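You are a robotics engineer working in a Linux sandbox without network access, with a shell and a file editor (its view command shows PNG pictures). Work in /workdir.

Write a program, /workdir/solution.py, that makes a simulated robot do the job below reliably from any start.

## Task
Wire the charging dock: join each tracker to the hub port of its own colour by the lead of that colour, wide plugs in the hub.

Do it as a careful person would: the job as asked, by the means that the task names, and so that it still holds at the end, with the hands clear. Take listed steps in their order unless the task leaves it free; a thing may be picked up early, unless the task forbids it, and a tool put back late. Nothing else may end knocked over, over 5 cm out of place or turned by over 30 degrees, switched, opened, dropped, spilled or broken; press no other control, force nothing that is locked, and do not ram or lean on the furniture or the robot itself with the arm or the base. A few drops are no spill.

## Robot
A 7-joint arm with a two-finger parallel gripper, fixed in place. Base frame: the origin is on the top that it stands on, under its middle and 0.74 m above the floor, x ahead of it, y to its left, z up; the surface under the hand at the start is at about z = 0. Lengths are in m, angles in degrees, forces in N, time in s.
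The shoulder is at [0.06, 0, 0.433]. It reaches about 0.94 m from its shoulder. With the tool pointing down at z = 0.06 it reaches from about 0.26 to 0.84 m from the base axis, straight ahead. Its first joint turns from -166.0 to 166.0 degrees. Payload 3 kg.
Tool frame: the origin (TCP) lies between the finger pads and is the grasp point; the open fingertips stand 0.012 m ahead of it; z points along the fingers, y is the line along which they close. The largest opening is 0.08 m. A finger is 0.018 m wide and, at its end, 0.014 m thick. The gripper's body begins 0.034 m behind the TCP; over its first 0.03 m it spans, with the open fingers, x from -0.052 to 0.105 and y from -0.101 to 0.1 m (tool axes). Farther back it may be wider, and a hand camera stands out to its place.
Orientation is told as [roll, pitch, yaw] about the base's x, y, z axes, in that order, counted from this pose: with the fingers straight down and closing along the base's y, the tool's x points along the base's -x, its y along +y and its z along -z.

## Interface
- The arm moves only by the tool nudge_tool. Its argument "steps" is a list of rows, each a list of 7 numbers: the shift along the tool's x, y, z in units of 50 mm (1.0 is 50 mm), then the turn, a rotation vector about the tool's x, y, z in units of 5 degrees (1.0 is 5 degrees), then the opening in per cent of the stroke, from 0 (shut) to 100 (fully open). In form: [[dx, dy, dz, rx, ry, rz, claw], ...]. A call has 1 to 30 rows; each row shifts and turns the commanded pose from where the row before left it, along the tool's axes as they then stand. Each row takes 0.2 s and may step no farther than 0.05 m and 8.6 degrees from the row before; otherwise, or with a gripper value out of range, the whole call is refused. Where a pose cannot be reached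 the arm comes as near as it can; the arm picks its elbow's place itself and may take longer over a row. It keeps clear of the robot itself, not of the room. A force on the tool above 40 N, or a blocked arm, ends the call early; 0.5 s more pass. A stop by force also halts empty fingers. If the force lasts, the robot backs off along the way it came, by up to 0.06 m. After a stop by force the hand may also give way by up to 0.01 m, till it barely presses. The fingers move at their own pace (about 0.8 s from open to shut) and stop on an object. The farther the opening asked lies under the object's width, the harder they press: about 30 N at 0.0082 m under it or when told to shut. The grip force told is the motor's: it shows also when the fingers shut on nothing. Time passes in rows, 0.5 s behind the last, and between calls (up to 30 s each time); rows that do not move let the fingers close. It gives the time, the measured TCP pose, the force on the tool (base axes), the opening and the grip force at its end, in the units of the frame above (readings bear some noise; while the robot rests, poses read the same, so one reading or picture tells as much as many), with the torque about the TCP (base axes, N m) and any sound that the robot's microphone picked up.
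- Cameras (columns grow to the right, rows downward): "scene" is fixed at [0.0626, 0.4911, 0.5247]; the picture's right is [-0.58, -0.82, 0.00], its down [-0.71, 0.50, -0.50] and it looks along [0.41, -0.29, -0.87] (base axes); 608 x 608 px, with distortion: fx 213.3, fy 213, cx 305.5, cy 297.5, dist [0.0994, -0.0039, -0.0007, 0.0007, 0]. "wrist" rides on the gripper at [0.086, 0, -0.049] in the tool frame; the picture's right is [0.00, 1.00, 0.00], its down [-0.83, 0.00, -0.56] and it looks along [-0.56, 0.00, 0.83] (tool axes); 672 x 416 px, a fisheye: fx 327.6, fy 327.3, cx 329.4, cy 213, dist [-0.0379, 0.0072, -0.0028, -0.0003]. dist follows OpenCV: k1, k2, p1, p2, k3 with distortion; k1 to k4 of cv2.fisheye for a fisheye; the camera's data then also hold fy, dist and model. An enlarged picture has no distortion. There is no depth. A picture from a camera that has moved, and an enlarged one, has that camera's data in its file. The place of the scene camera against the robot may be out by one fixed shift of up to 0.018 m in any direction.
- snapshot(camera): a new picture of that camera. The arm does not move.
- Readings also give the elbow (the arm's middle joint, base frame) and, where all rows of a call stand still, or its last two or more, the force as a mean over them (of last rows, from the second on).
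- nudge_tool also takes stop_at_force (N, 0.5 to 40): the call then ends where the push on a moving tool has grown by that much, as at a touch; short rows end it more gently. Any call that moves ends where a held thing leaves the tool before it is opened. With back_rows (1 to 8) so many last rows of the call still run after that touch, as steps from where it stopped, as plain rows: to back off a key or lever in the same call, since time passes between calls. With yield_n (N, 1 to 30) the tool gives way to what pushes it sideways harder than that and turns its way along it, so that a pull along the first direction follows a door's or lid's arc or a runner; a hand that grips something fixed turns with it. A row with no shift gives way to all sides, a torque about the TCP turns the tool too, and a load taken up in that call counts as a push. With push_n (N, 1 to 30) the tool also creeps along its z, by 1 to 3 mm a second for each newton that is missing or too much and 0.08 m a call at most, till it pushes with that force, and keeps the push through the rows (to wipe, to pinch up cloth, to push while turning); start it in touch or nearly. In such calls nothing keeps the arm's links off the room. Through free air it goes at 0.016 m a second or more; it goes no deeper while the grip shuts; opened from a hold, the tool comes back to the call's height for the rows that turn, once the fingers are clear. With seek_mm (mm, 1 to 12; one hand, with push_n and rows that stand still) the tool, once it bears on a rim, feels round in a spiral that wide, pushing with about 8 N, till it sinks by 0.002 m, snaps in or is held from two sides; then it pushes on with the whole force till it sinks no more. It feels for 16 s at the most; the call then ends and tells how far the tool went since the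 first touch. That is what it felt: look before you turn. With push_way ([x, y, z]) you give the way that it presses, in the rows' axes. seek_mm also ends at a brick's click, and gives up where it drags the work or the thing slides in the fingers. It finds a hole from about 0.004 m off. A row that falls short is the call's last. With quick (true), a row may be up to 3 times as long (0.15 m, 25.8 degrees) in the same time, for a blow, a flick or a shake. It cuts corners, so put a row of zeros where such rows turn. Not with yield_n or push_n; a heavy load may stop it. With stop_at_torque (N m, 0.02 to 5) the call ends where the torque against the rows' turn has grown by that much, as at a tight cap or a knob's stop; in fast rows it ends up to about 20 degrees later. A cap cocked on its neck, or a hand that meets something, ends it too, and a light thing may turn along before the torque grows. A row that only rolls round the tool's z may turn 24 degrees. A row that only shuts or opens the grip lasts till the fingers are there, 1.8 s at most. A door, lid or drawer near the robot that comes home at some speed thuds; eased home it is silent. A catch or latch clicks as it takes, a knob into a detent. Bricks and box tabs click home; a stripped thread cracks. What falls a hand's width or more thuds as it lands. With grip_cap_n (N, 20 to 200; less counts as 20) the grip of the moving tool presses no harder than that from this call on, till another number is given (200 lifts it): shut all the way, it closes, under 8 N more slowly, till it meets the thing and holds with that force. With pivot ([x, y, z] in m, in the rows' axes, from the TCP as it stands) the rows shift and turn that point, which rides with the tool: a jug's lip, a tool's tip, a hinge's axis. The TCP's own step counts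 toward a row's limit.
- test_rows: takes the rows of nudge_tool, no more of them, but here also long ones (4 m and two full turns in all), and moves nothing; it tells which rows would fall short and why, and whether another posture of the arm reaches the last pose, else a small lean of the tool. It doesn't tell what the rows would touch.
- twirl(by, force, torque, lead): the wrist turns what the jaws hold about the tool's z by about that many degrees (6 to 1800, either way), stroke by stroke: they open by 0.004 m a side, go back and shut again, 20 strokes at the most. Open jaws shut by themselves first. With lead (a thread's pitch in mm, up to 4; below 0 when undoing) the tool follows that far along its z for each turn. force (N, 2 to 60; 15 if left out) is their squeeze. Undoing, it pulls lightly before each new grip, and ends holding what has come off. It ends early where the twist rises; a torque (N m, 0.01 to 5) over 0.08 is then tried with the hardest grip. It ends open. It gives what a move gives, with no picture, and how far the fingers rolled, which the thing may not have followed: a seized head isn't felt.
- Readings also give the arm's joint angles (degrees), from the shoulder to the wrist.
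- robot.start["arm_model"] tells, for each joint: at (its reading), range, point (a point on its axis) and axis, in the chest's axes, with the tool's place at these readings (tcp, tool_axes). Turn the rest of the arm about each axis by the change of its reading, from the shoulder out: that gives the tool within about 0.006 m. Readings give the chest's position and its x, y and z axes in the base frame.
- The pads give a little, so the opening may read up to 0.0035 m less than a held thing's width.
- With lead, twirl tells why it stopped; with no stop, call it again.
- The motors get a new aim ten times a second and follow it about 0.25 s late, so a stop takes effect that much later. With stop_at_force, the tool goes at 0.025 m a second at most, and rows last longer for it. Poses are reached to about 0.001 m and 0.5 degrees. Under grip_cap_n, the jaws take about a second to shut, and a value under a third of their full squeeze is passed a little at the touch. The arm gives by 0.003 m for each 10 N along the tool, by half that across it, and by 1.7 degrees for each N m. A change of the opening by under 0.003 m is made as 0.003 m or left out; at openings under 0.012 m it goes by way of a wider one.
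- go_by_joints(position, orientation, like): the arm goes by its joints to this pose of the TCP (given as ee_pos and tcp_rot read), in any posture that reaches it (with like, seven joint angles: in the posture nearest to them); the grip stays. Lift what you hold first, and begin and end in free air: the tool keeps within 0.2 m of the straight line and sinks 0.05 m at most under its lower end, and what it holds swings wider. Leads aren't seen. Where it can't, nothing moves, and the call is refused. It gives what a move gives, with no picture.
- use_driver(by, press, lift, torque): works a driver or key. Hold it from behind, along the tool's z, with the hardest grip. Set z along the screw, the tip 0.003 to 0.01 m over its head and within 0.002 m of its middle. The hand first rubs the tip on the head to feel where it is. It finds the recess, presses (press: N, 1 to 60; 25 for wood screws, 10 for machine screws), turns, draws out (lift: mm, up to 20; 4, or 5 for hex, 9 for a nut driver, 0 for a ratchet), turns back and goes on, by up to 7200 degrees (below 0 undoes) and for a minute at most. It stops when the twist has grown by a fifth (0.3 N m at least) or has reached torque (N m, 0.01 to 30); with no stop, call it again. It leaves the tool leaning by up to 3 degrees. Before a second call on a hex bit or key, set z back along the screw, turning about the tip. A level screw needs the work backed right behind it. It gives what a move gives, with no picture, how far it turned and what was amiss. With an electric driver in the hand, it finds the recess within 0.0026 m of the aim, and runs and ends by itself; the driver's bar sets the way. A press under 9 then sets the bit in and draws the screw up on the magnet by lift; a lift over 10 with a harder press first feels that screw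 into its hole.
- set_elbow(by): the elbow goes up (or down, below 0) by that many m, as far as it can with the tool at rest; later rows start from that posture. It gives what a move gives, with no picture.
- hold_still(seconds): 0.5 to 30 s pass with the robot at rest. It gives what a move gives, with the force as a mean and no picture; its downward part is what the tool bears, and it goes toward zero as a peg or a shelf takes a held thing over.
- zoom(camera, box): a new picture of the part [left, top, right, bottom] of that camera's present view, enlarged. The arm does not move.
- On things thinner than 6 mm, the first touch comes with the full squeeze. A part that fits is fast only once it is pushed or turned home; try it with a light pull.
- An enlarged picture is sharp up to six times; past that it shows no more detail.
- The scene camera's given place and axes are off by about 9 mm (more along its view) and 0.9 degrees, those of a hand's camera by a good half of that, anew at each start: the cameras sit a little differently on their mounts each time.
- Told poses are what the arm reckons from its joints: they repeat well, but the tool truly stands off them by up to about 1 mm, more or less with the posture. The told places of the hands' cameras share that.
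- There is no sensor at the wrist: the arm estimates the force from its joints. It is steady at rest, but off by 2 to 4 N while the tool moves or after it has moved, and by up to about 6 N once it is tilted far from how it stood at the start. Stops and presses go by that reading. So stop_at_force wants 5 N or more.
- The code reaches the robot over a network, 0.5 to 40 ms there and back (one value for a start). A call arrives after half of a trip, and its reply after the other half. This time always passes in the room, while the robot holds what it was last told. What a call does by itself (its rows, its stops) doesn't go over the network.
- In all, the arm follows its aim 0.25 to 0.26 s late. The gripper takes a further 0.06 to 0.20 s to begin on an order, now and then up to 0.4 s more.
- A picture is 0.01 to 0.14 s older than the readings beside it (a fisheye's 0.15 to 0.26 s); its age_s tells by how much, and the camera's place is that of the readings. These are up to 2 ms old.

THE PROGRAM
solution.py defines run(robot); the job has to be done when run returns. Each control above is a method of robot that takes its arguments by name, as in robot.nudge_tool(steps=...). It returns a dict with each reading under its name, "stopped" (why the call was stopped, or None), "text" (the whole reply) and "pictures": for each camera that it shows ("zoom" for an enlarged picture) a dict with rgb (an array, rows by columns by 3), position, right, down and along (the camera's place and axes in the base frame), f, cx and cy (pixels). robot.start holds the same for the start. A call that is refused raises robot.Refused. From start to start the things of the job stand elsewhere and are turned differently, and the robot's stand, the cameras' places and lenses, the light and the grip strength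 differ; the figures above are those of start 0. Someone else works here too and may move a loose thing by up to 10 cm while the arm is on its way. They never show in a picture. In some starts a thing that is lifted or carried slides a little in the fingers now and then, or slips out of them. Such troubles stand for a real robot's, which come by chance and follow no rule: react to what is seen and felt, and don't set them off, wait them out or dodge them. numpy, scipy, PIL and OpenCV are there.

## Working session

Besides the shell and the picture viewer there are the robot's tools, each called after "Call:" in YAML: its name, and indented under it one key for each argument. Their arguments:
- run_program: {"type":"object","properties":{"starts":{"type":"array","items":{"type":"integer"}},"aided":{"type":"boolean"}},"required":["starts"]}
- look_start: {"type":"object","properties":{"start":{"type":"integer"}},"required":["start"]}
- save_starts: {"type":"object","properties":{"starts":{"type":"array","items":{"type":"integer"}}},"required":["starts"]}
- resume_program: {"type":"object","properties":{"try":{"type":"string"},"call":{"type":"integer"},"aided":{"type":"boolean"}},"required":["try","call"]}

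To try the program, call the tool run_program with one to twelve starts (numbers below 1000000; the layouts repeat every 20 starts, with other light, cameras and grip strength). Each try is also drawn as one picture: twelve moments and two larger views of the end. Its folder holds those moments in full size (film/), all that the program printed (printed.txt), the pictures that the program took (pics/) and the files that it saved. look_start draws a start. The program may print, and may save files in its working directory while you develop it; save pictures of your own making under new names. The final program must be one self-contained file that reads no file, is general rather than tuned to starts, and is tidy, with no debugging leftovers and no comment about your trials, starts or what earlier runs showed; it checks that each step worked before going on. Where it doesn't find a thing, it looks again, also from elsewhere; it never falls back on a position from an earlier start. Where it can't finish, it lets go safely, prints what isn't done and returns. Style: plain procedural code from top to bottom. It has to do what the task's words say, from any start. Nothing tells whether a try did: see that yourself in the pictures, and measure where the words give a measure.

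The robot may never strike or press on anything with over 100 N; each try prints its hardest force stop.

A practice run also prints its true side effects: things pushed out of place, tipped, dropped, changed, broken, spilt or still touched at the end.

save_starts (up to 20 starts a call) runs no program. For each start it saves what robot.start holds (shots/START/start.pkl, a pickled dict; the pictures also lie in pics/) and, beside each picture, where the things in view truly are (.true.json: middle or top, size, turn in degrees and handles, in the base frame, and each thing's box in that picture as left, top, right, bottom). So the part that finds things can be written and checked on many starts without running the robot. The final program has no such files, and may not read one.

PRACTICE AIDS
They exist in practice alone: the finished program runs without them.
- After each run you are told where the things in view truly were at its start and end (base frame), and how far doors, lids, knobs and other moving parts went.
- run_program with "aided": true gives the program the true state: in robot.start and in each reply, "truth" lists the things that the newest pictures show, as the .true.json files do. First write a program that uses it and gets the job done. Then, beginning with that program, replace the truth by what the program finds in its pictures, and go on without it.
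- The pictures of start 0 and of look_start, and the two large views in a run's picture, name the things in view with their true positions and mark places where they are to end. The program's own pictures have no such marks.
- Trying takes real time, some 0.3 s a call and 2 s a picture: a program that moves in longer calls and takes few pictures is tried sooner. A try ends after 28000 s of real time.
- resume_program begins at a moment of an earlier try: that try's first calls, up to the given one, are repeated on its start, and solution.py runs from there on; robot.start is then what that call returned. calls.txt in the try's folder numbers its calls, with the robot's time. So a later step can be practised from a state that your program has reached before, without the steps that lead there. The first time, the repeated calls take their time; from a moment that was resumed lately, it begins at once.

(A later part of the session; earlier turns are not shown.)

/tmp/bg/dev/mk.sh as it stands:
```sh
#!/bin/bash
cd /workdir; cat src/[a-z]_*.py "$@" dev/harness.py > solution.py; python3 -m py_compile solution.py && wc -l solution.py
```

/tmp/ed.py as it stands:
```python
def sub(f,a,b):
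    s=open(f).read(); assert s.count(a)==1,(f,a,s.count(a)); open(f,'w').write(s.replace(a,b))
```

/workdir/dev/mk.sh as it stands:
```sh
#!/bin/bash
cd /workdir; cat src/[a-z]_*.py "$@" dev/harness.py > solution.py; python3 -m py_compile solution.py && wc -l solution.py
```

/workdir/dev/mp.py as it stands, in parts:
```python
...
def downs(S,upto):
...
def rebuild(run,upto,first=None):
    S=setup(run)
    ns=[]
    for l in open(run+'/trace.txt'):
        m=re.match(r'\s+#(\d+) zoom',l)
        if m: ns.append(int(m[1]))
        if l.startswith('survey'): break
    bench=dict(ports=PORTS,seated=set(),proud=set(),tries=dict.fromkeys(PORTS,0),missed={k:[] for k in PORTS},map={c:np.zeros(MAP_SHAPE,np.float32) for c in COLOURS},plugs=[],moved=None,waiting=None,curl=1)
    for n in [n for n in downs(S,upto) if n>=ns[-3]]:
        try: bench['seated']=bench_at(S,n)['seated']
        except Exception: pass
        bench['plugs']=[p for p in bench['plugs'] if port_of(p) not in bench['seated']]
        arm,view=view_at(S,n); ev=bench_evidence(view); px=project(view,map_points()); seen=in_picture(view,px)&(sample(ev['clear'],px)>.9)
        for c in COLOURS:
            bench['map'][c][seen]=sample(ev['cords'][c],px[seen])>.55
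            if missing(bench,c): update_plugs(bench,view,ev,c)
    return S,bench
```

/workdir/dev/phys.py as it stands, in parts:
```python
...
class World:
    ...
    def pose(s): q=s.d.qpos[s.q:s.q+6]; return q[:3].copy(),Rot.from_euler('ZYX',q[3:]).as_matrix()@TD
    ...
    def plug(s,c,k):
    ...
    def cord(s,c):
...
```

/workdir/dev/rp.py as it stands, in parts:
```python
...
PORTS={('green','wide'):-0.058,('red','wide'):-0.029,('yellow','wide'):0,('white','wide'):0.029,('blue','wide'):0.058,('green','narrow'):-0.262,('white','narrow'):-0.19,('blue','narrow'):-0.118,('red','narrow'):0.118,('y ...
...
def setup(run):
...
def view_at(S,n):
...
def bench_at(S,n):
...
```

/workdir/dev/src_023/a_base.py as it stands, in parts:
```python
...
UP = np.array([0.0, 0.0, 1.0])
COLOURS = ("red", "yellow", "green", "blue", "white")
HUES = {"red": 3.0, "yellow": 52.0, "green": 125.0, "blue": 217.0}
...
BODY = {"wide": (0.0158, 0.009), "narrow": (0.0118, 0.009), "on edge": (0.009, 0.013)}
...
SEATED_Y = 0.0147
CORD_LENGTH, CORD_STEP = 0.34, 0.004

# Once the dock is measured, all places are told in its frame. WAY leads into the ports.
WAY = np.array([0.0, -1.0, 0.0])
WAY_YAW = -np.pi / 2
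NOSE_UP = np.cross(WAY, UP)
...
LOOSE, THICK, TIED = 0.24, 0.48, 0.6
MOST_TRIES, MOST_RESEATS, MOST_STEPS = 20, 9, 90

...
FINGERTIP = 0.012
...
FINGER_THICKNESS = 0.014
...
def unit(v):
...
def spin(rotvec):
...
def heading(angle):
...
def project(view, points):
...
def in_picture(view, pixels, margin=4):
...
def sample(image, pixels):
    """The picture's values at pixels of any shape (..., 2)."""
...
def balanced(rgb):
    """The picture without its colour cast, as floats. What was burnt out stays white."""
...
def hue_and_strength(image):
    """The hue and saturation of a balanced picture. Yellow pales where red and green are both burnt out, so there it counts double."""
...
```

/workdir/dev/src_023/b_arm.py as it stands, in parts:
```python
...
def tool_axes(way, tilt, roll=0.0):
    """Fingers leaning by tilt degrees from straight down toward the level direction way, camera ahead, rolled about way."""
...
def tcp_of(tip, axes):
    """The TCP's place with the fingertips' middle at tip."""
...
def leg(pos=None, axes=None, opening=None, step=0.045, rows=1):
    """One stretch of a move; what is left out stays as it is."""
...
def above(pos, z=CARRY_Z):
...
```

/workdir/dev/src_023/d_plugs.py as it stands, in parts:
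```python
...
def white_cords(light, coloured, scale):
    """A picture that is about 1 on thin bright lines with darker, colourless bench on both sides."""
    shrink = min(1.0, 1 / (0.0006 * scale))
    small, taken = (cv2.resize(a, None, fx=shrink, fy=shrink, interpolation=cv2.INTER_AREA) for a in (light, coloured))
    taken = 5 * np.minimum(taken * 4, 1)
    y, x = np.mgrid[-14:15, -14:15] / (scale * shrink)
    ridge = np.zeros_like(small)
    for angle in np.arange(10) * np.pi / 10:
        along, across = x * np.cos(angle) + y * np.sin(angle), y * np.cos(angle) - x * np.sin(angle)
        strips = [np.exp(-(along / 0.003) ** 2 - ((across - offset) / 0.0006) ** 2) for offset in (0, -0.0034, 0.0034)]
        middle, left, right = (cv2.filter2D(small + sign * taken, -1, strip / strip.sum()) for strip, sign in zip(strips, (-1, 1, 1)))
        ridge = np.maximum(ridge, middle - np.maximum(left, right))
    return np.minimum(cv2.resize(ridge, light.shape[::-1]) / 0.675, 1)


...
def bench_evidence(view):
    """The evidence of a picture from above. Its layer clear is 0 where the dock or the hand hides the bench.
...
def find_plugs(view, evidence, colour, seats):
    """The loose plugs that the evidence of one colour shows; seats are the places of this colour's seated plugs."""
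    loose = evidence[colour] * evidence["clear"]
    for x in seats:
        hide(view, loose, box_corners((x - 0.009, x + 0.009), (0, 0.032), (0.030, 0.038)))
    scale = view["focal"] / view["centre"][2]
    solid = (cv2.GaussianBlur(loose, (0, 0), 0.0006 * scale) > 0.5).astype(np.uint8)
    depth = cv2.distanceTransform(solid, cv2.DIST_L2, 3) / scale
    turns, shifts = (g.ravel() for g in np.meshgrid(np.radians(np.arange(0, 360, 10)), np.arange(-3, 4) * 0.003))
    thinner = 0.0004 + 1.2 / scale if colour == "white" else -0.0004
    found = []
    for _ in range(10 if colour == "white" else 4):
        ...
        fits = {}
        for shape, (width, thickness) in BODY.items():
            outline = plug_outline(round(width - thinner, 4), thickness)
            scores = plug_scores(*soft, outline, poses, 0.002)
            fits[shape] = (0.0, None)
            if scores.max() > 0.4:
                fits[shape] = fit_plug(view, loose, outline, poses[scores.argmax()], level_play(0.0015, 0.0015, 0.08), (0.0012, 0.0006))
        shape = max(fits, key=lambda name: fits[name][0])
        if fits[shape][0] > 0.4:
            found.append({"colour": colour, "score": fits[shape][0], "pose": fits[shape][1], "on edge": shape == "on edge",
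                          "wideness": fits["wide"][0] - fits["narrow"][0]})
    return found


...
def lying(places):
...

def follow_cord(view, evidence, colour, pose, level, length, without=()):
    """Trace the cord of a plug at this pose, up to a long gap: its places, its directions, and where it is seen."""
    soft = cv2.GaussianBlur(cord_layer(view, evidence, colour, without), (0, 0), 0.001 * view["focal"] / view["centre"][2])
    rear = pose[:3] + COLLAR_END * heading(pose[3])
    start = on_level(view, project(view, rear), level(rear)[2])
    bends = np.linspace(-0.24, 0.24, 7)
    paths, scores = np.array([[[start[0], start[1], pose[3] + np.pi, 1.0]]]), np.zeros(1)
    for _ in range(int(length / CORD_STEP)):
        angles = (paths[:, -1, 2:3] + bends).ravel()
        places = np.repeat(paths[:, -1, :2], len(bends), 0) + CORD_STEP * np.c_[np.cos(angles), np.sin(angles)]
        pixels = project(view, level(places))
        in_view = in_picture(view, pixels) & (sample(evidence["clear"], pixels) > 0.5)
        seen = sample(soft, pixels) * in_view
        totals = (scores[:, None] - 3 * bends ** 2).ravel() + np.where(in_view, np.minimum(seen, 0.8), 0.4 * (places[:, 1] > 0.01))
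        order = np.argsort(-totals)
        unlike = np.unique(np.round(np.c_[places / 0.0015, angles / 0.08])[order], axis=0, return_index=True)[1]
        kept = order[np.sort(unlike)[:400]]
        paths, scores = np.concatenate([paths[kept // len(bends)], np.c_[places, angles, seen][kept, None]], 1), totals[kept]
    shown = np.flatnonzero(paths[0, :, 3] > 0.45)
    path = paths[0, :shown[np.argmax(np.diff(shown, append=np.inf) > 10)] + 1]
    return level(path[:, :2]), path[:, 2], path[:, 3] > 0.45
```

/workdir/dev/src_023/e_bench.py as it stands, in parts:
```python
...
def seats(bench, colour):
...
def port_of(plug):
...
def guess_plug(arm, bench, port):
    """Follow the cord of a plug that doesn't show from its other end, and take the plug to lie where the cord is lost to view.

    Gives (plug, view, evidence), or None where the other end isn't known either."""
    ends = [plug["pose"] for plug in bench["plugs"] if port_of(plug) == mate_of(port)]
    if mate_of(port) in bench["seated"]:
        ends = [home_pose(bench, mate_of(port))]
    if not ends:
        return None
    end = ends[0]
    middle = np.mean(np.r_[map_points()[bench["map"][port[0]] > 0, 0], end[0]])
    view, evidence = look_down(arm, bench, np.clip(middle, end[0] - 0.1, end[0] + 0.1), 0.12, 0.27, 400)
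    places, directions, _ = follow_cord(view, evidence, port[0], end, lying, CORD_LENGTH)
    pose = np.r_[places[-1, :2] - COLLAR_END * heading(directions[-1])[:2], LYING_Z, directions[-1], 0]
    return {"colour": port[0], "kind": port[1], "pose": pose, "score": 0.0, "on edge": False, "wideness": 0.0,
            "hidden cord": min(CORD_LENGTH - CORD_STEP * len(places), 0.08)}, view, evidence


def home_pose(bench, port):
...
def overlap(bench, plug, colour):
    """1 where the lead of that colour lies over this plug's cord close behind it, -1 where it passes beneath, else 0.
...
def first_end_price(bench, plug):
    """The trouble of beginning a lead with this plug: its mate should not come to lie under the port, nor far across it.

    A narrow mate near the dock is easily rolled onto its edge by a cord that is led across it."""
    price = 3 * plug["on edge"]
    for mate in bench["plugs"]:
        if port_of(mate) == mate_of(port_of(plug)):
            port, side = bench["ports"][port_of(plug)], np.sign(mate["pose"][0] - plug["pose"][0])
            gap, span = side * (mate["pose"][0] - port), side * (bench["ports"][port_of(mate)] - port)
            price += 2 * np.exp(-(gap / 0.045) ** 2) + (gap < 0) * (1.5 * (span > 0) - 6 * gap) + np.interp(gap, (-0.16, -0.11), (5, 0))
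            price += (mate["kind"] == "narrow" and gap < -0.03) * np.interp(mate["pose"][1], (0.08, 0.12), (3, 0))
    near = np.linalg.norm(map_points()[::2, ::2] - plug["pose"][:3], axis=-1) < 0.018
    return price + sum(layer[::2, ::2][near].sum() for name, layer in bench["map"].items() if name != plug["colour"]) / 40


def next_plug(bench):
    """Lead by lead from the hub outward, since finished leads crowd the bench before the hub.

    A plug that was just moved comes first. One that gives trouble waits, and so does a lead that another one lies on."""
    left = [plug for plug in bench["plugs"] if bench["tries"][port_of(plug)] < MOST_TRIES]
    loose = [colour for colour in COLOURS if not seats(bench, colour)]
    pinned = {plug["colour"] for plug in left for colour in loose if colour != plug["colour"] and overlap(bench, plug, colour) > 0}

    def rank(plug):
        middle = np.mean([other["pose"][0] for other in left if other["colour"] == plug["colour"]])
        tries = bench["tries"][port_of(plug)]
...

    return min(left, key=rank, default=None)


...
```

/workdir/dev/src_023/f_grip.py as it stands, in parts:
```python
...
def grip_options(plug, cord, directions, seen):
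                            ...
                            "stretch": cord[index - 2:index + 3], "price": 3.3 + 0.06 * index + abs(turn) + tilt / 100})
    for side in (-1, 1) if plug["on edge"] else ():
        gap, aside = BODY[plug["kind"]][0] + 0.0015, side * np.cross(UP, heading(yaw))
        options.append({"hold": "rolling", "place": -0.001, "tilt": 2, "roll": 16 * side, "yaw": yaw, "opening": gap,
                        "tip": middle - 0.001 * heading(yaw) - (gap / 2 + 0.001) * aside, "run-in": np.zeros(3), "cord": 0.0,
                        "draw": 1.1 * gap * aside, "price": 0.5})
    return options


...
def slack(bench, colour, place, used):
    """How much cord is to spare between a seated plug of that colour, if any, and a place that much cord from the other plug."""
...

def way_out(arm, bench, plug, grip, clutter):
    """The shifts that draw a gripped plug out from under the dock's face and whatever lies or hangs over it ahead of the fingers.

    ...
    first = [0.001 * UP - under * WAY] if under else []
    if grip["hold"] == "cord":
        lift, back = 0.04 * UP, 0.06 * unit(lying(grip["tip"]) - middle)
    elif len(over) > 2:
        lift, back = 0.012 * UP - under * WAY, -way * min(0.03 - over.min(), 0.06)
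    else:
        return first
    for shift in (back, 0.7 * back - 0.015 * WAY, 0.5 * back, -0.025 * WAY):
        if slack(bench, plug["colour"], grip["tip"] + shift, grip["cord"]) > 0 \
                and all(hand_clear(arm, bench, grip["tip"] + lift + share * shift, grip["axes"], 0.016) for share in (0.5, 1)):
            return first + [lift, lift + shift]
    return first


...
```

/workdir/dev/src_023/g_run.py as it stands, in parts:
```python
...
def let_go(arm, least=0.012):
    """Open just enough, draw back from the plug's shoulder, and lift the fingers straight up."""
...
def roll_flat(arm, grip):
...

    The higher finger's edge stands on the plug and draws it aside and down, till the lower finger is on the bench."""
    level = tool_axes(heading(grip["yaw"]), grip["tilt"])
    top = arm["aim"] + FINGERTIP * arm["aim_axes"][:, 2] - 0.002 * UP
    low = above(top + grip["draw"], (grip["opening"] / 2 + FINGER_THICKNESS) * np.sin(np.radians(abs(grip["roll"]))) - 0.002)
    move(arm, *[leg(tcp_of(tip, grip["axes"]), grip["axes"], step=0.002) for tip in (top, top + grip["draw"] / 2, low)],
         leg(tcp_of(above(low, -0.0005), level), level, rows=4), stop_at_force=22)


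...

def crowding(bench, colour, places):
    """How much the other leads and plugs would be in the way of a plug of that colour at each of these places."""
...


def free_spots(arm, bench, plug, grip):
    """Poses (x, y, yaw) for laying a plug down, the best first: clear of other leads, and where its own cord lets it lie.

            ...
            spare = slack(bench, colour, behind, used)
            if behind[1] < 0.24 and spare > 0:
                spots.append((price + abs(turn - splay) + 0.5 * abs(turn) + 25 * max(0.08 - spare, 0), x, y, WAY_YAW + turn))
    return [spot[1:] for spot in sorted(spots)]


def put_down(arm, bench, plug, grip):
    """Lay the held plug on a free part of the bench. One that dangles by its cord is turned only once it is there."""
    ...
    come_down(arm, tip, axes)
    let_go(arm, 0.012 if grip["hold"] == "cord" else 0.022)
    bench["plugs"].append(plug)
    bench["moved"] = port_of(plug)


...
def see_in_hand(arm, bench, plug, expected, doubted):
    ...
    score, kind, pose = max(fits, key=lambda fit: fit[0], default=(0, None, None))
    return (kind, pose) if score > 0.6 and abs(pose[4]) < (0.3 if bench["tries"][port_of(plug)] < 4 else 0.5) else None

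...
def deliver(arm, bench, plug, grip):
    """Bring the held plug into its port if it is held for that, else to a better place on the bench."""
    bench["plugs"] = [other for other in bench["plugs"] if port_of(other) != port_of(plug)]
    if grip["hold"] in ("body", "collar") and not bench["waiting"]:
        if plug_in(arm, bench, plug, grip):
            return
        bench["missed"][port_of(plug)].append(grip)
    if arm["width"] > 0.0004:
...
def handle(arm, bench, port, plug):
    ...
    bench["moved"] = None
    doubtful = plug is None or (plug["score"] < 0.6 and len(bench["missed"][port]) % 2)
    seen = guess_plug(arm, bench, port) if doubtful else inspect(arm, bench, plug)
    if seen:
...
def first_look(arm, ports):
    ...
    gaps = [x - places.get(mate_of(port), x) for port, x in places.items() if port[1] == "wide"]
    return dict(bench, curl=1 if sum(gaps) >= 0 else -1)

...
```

View /tmp/m.png

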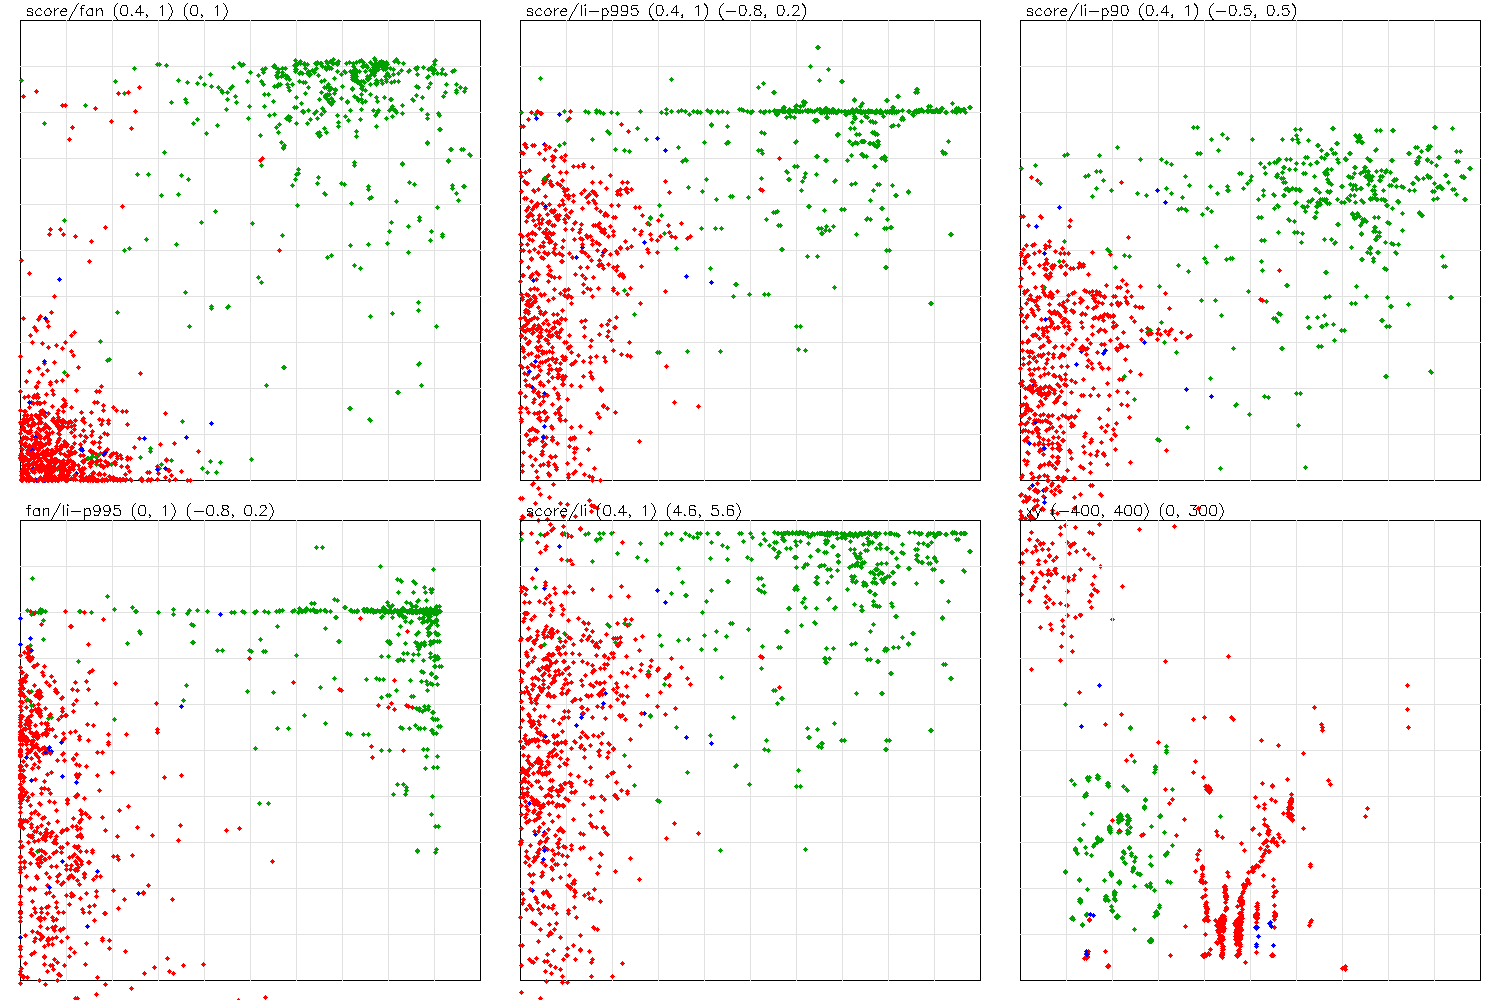

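```bash
cd /workdir; cat > /tmp/e24.py <<'EOF'
import sys; sys.path.insert(0,'/tmp')
from ed import sub
A,D,E,F,G=['src/%s.py'%n for n in ('a_base','d_plugs','e_bench','f_grip','g_run')]
sub(A,'MOST_TRIES, MOST_RESEATS, MOST_STEPS = 20, 9, 90','MOST_TRIES, MOST_RESEATS, MOST_STEPS = 30, 9, 120')
sub(A,'CORD_LENGTH, CORD_STEP = 0.34, 0.004\n','CORD_LENGTH, CORD_STEP = 0.34, 0.004\n\n# Held by more cord than this, a plug can only be dragged.\nSTIFF_CORD = 0.065\n')
# ghosts
sub(D,'''    """The loose plugs that the evidence of one colour shows; seats are the places of this colour's seated plugs."""''',
'''    """The loose plugs that the evidence of one colour shows; seats are the places of this colour's seated plugs.

    A pale patch of the bench may pass for a white plug, but has no cord."""''')
sub(D,'''        if fits[shape][0] > 0.4:
            found.append({"colour": colour, "score": fits[shape][0], "pose": fits[shape][1], "on edge": shape == "on edge",
''','''        score, pose = fits[shape]
        if score > 0.4 and (colour != "white" or score > 0.68 or follow_cord(view, evidence, colour, pose, lying, 0.03)[2].sum() > 3):
            found.append({"colour": colour, "score": score, "pose": pose, "on edge": shape == "on edge",
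''')
sub(D,'def follow_cord(view, evidence, colour, pose, level, length, without=()):','def follow_cord(view, evidence, colour, pose, level, length, without=(), gap=0.04):')
sub(D,'''up to a long gap: its places''','''up to a longer gap than that: its places''')
sub(D,'np.diff(shown, append=np.inf) > 10)','np.diff(shown, append=np.inf) > gap / CORD_STEP)')
sub(E,'follow_cord(view, evidence, port[0], end, lying, CORD_LENGTH)','follow_cord(view, evidence, port[0], end, lying, CORD_LENGTH, gap=0.09)')
# order
sub(E,'    price = 3 * plug["on edge"]\n','    price = 3 * (plug["on edge"] and bench["tries"][port_of(plug)] > 0)\n')
sub(E,'''    loose = [colour for colour in COLOURS if not seats(bench, colour)]
    pinned = {plug["colour"] for plug in left for colour in loose if colour != plug["colour"] and overlap(bench, plug, colour) > 0}
''','''    pinned = {lower for upper, lower in bench["overlaps"] if not seats(bench, upper)}
''')
sub(G,'''    return dict(bench, curl=1 if sum(gaps) >= 0 else -1)''','''    overlaps = {(upper, plug["colour"]) for plug in bench["plugs"] for upper in HUES
                if upper != plug["colour"] and overlap(bench, plug, upper) > 0}
    return dict(bench, curl=1 if sum(gaps) >= 0 else -1, overlaps=overlaps)''')
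# pitch
sub(G,'''    return (kind, pose) if score > 0.6 and abs(pose[4]) < (0.3 if bench["tries"][port_of(plug)] < 4 else 0.5) else None''',
'''    steepest = 0.5 if score > 0.78 or bench["tries"][port_of(plug)] > 3 else 0.3
    return (kind, pose) if score > 0.6 and abs(pose[4]) < steepest else None''')
# rolling with more tilt
sub(F,'''    for side in (-1, 1) if plug["on edge"] else ():
        gap, aside = BODY[plug["kind"]][0] + 0.0015, side * np.cross(UP, heading(yaw))
        options.append({"hold": "rolling", "place": -0.001, "tilt": 2, "roll": 16 * side, "yaw": yaw, "opening": gap,
                        "tip": middle - 0.001 * heading(yaw) - (gap / 2 + 0.001) * aside, "run-in": np.zeros(3), "cord": 0.0,
                        "draw": 1.1 * gap * aside, "price": 0.5})''','''    for side, (tilt, place) in itertools.product((-1, 1), ((2, -0.001), (9, 0), (16, 0.001))) if plug["on edge"] else ():
        gap, aside = BODY[plug["kind"]][0] + 0.0015, side * np.cross(UP, heading(yaw))
        options.append({"hold": "rolling", "place": place, "tilt": tilt, "roll": 16 * side, "yaw": yaw, "opening": gap,
                        "tip": middle + place * heading(yaw) - (gap / 2 + 0.001) * aside, "run-in": np.zeros(3), "cord": 0.0,
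                        "draw": 1.1 * gap * aside, "price": 0.4 + tilt / 20})''')
sub(G,'''    level = tool_axes(heading(grip["yaw"]), grip["tilt"])
    top = arm["aim"] + FINGERTIP * arm["aim_axes"][:, 2] - 0.002 * UP
    low = above(top + grip["draw"], (grip["opening"] / 2 + FINGER_THICKNESS) * np.sin(np.radians(abs(grip["roll"]))) - 0.002)
''','''    level, heel = tool_axes(heading(grip["yaw"]), grip["tilt"]), 0.009 * np.sin(np.radians(grip["tilt"]))
    top = arm["aim"] + FINGERTIP * arm["aim_axes"][:, 2] - 0.002 * UP
    low = above(top + grip["draw"], heel + (grip["opening"] / 2 + FINGER_THICKNESS) * np.sin(np.radians(abs(grip["roll"]))) - 0.0023)
''')
sub(G,'leg(tcp_of(above(low, -0.0005), level), level, rows=4)','leg(tcp_of(above(low, heel - 0.0008), level), level, rows=4)')
# dragging
sub(F,'''def way_out(arm''','''def drags(bench, plug, grip):
    """Shifts of a gripped cord that drag its plug over the bench, first those that leave it clearest of the other leads."""
    middle, start = lying(plug["pose"][:3]), lying(grip["tip"])
    shifts = [length * spin(turn * UP) @ unit(start - middle) for length in (0.03, 0.05, 0.07) for turn in np.arange(-3, 4) * 0.4]
    ends = [start + shift for shift in shifts if 0.05 < (start + shift)[1] < 0.235]
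    places = [(end - np.linalg.norm(start - middle) * unit(end - middle))[:2] for end in ends]
    return [ends[index] - start for index in np.argsort(crowding(bench, plug["colour"], places))]


def way_out(arm''')
sub(F,'''    if grip["hold"] == "cord":
        lift, back = 0.04 * UP, 0.06 * unit(lying(grip["tip"]) - middle)
''','''    if grip["hold"] == "cord":
        lift, back = (0.02 if grip["cord"] > STIFF_CORD else 0.04) * UP, 0.06 * unit(lying(grip["tip"]) - middle)
''')
sub(F,'''    for shift in (back, 0.7 * back - 0.015 * WAY, 0.5 * back, -0.025 * WAY):
        if slack(bench, plug["colour"], grip["tip"] + shift, grip["cord"]) > 0 \\
''','''    least = min(slack(bench, plug["colour"], grip["tip"], grip["cord"]), 0)
    for shift in drags(bench, plug, grip) if grip["cord"] > STIFF_CORD else (back, 0.7 * back - 0.015 * WAY, 0.5 * back, -0.025 * WAY):
        if slack(bench, plug["colour"], grip["tip"] + shift, grip["cord"]) > least \\
''')
# crowding moves before its first use
s=open(G).read(); i=s.index('def crowding('); j=s.index('def free_spots('); block=s[i:j]; open(G,'w').write(s[:i]+s[j:])
sub(F,'def drags(',block+'def drags(')
sub(G,'''    bench["plugs"] = [other for other in bench["plugs"] if port_of(other) != port_of(plug)]
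    if grip["hold"] in''','''    bench["plugs"] = [other for other in bench["plugs"] if port_of(other) != port_of(plug)]
    if grip["cord"] > STIFF_CORD:
        lay_off(arm, bench, plug, 0.012)
        return
    if grip["hold"] in''')
sub(G,'''    let_go(arm, 0.012 if grip["hold"] == "cord" else 0.022)
    bench["plugs"].append(plug)
    bench["moved"] = port_of(plug)
''','''    lay_off(arm, bench, plug, 0.012 if grip["hold"] == "cord" else 0.022)
''')
sub(G,'''def put_down(''','''def lay_off(arm, bench, plug, opening):
    """Let go of a plug that was moved on the bench, and enter it as the one to go on with."""
    let_go(arm, opening)
    bench["plugs"].append(plug)
    bench["moved"] = port_of(plug)


def put_down(''')
# the cord's turn back toward a seated mate
sub(G,'''            if behind[1] < 0.24 and spare > 0:
                spots.append((price + abs(turn - splay) + 0.5 * abs(turn) + 25 * max(0.08 - spare, 0), x, y, WAY_YAW + turn))''',
'''            bend = np.arccos(heading(WAY_YAW + turn) @ unit(behind - (end, 0.067, 0)))
            strain = 25 * max(0.08 - spare + 0.03 * (bend - np.sin(bend)), 0)
            if behind[1] < 0.24 and spare > 0:
                spots.append((price + abs(turn - splay) + 0.5 * abs(turn) + strain, x, y, WAY_YAW + turn))''')
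sub(G,'''    doubtful = plug is None or (plug["score"] < 0.6 and len(bench["missed"][port]) % 2)
''','''    doubtful = plug is None or (0 < plug["score"] < 0.6 and len(bench["missed"][port]) % 2)
''')
EOF
python3 /tmp/e24.py && dev/mk.sh; grep -n "bench=dict\|return dict(ports" dev/*.py | cut -c1-120
```

```text
1637 solution.py
dev/mp.py:16:    bench=dict(ports=PORTS,seated=set(),proud=set(),tries=dict.fromkeys(PORTS,0),missed={k:[] for k in PORT
dev/ov.py:9:    bench=dict(ports=PORTS,seated=set(),proud=set(),tries=dict.fromkeys(PORTS,0),missed={k:[] for k in PORTS
dev/rp.py:29:    return dict(ports=PORTS,seated=seated,proud=set(),tries=dict.fromkeys(PORTS,1),missed={k:[] for k in PO
```

```bash
cd /workdir; python3 - <<'EOF'
import sys; sys.path.insert(0,'/tmp')
from ed import sub
sub('src/g_run.py','(0 < plug["score"] < 0.6 and','(plug["score"] < 0.6 and')
for f in ('dev/mp.py','dev/ov.py'): sub(f,'waiting=None,curl=1','waiting=None,curl=1,overlaps=set()')
sub('dev/rp.py','return dict(ports=PORTS,','return dict(waiting=None,curl=1,ports=PORTS,')
EOF
cat > /tmp/t3.py <<'EOF'
exec(open('dev/mp.py').read())
ims=[]
for run,ns in (('runs/023_start128',(254,262,303,321)),('runs/023_start131',None),('runs/022_start100',None)):
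    S=setup(run)
    if ns is None: ns=[n for n in downs(S,999) if S[0][n][1]['box'][2]-S[0][n][1]['box'][0]==400 and n>30][:1]
    for n in ns:
        arm,view=view_at(S,n); b=bench_at(S,n); ev=bench_evidence(view)
        ends=[home_pose(b,p) for p in b['seated'] if p[0]=='white'] or [p['pose'] for p in b['plugs'] if port_of(p)==('white','narrow')]
        pl,d,seen=follow_cord(view,ev,'white',ends[0],lying,CORD_LENGTH,gap=0.09)
        print(run,n,len(pl),[(round(p['score'],2),(p['pose'][:2]*1000).round()) for p in find_plugs(view,ev,'white',seats(b,'white'))])
        im=view['rgb'][:,:,::-1].copy()
        for p,s in zip(project(view,pl),seen): cv2.circle(im,tuple(p.astype(int).tolist()),3,(0,0,255) if s else (255,0,255),-1)
        ims.append(cv2.resize(im,(600,600),interpolation=cv2.INTER_AREA))
while len(ims)%3: ims.append(0*ims[0])
cv2.imwrite('/tmp/m.png',np.vstack([np.hstack(ims[i:i+3]) for i in range(0,len(ims),3)]))
EOF
python3 /tmp/t3.py
```

```text
runs/023_start128 254 20 []
runs/023_start128 262 20 []
runs/023_start128 303 1 [(0.57, array([-156.,  107.]))]
runs/023_start128 321 22 [(0.58, array([-156.,  106.]))]
runs/023_start131 190 83 [(0.67, array([-251.,   52.])), (0.84, array([-310.,   40.])), (0.84, array([-310.,   40.]))]
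runs/022_start100 256 86 [(0.83, array([-147.,   81.])), (0.83, array([-147.,   81.]))]
```

View /tmp/m.png

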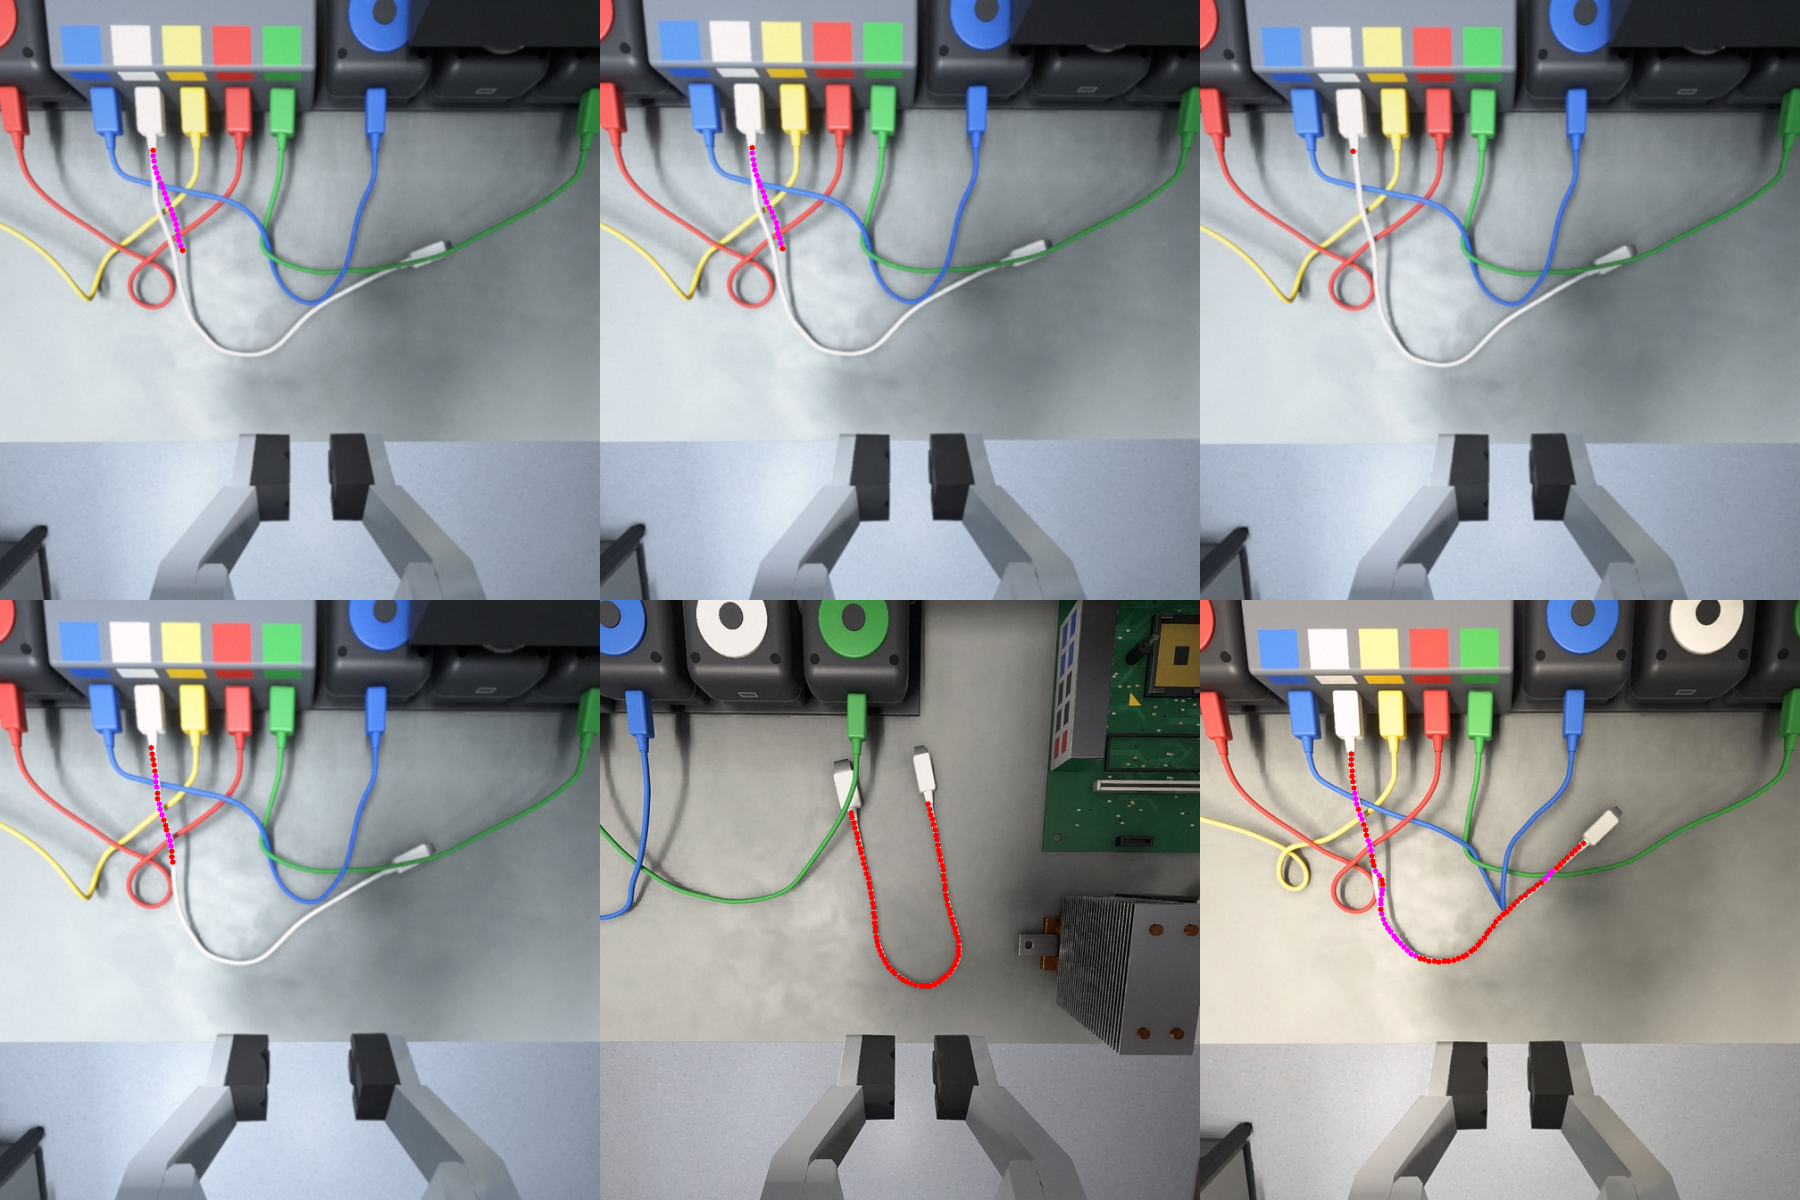

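```bash
cd /workdir; cat > /tmp/t4.py <<'EOF'
exec(open('dev/mp.py').read())
ims=[]
for run,ns in (('runs/023_start128',(254,303,333)),('runs/023_start131',(190,)),('runs/022_start100',(256,)),('runs/023_start134',(260,))):
    S=setup(run)
    for n in ns:
        n=min(downs(S,999),key=lambda k:abs(k-n))
        arm,view=view_at(S,n); ev=bench_evidence(view)
        r=np.clip(ev['cords']['white']*2.5,0,1)
        im=cv2.applyColorMap((np.clip(ev['cords']['white'],0,1)**0.5*255).astype(np.uint8),cv2.COLORMAP_JET)
        ims.append(cv2.resize(im,(600,600),interpolation=cv2.INTER_AREA))
while len(ims)%3: ims.append(0*ims[0])
cv2.imwrite('/tmp/m.png',np.vstack([np.hstack(ims[i:i+3]) for i in range(0,len(ims),3)]))
EOF
python3 /tmp/t4.py
```

```text
(no output)
```

View /tmp/m.png

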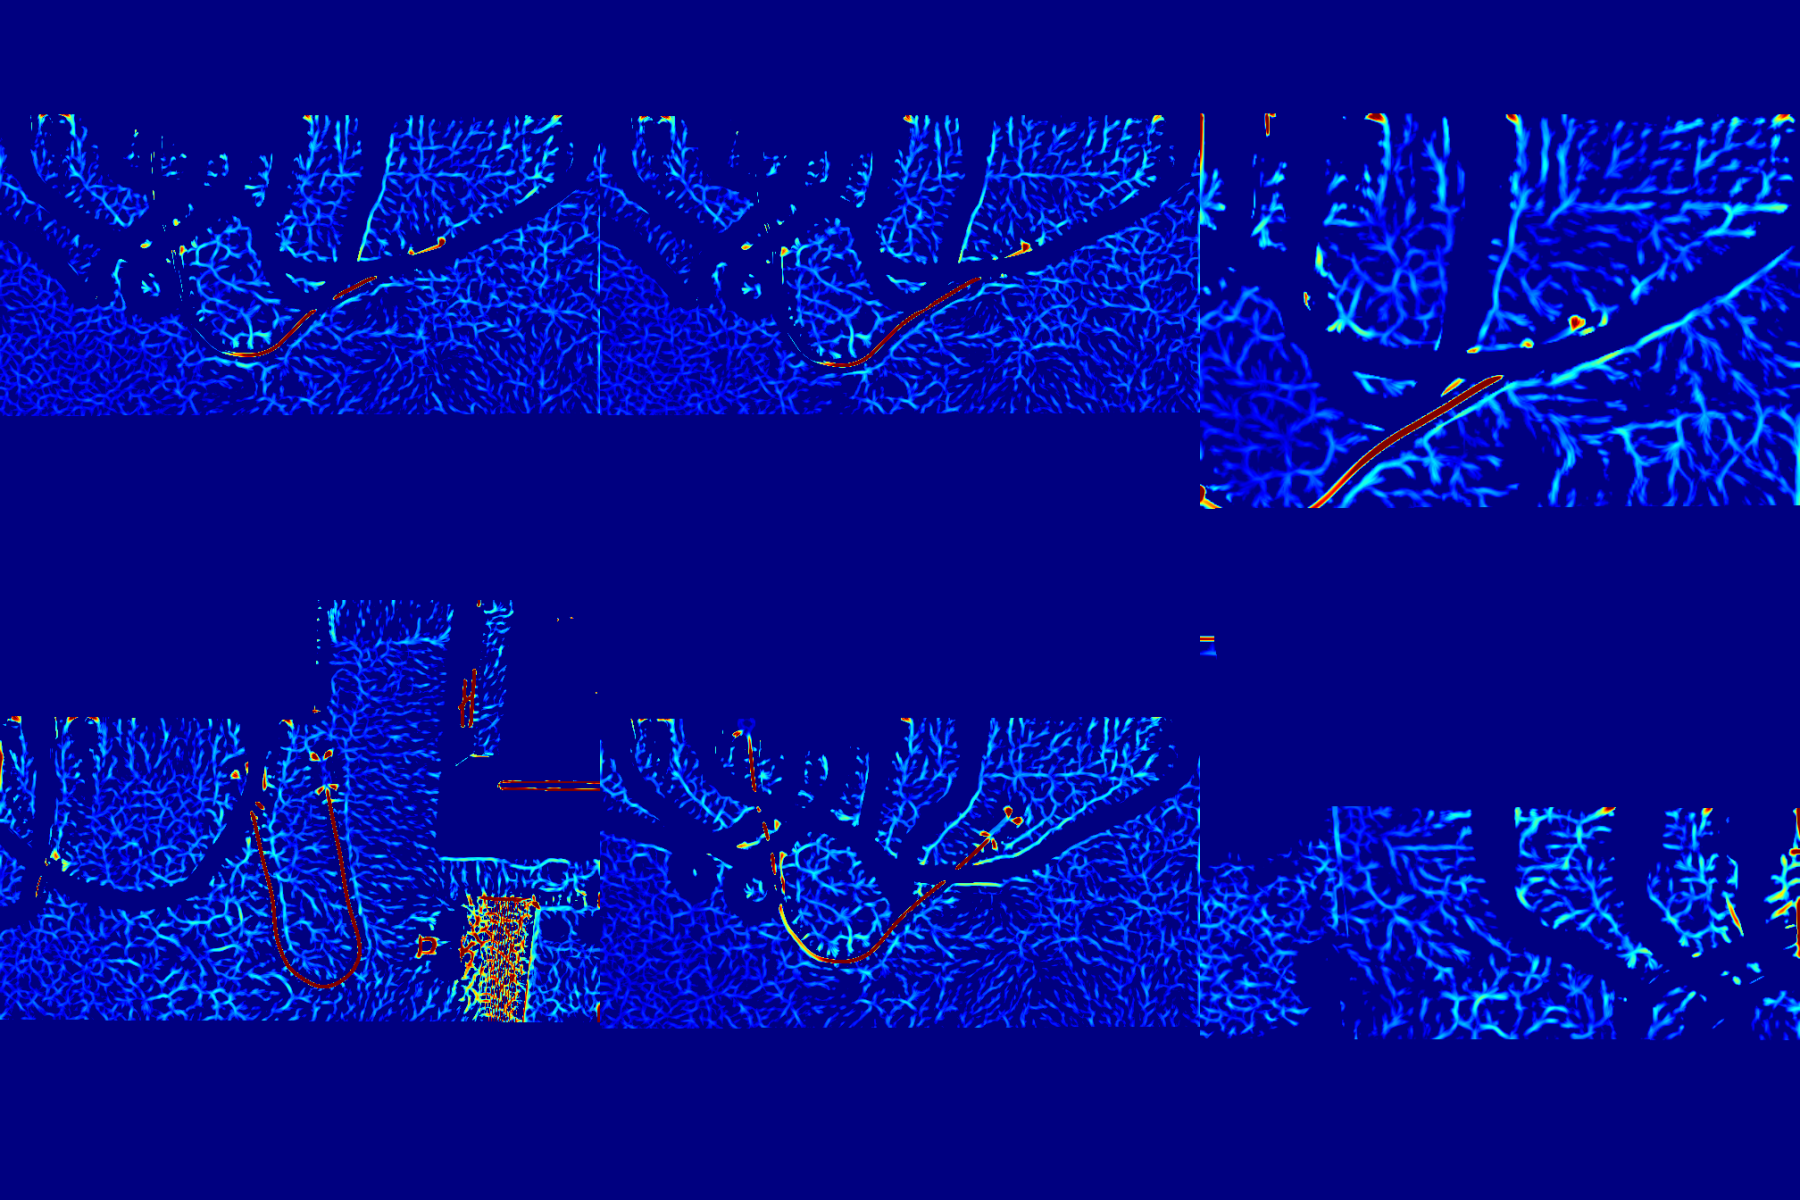

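```bash
cd /workdir; cat > /tmp/t5.py <<'EOF'
exec(open('dev/mp.py').read())
import glob
for run in sorted(glob.glob('runs/02[23]_*')):
    S=setup(run); n=[k for k in downs(S,999) if S[0][k][1]['box'][2]-S[0][k][1]['box'][0]==380 and ('white','wide') in bench_at(S,k)['seated']]
    o=[]
    for k in n[:6]:
        arm,view=view_at(S,k); im=cv2.GaussianBlur(balanced(view['rgb']),(0,0),0.7); h,s=hue_and_strength(im)
        P=np.array([(0.029,y,0.038) for y in (0.008,0.014,0.02)]); px=project(view,P)
        if in_picture(view,px).all(): o.append('%s h%d s%.2f'%(sample(view['rgb'],px).mean(0).round().astype(int),np.median(sample(h,px)),sample(s,px).mean()))
    print(run,*o[:3])
EOF
python3 /tmp/t5.py
```

```text
runs/022_start100 [243 235 236] h239 s0.06 [238 231 231] h238 s0.07
runs/022_start102 [246 239 237] h329 s0.03
runs/022_start107 [255 254 247] h179 s0.00 [252 244 237] h283 s0.02
runs/022_start109 [254 255 255] h300 s0.00 [237 242 244] h248 s0.05
runs/022_start114 [250 244 238] h250 s0.04 [248 243 233] h245 s0.04 [254 254 254] h179 s0.00
runs/022_start115 [234 230 231] h270 s0.02 [249 244 245] h266 s0.03 [255 254 255] h192 s0.00
runs/022_start116 [255 255 255] h59 s0.00
runs/022_start117 [255 255 255] h59 s0.00 [241 244 245] h42 s0.07
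runs/022_start118 [249 254 254] h203 s0.01
runs/023_start120 [255 251 246] h179 s0.00 [255 247 241] h179 s0.00
runs/023_start122 [237 243 238] h310 s0.04 [241 247 241] h314 s0.05
runs/023_start128 [255 255 254] h59 s0.00 [234 229 228] h19 s0.10 [229 224 224] h18 s0.10
runs/023_start130 [254 254 255] h180 s0.00 [255 254 255] h180 s0.00
runs/023_start131 [255 255 253] h179 s0.00 [253 250 247] h244 s0.02
runs/023_start133 [254 253 254] h300 s0.01 [250 254 255] h256 s0.01
runs/023_start134 [227 226 225] h353 s0.04 [247 247 246] h79 s0.05
runs/023_start135 [252 250 250] h223 s0.03 [254 255 254] h179 s0.01
runs/023_start136 [255 255 255] h300 s0.00 [255 255 255] h300 s0.00
runs/023_start138 [255 255 255] h59 s0.00 [248 255 255] h59 s0.00
```

```bash
cd /workdir; python3 - <<'EOF'
import sys; sys.path.insert(0,'/tmp')
from ed import sub
sub('src/d_plugs.py','taken = 5 * np.minimum(taken * 4, 1)','taken = 5 * np.clip(taken * 6 - 1, 0, 1)')
EOF
python3 /tmp/t4.py; cp /tmp/m.png /tmp/m2.png; python3 /tmp/t3.py; python3 -c "
import cv2,numpy as np
a,b=cv2.imread('/tmp/m.png'),cv2.imread('/tmp/m2.png'); cv2.imwrite('/tmp/m.png',np.vstack([a[100:450],a[700:1050],b[100:450],b[700:1050]]))"
```

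```text
runs/023_start128 254 78 []
runs/023_start128 262 78 []
runs/023_start128 303 82 [(0.57, array([-156.,  107.]))]
runs/023_start128 321 22 [(0.58, array([-156.,  106.]))]
runs/023_start131 190 83 [(0.67, array([-251.,   52.])), (0.84, array([-310.,   40.])), (0.84, array([-310.,   40.]))]
runs/022_start100 256 86 [(0.83, array([-147.,   81.])), (0.83, array([-147.,   81.]))]
```

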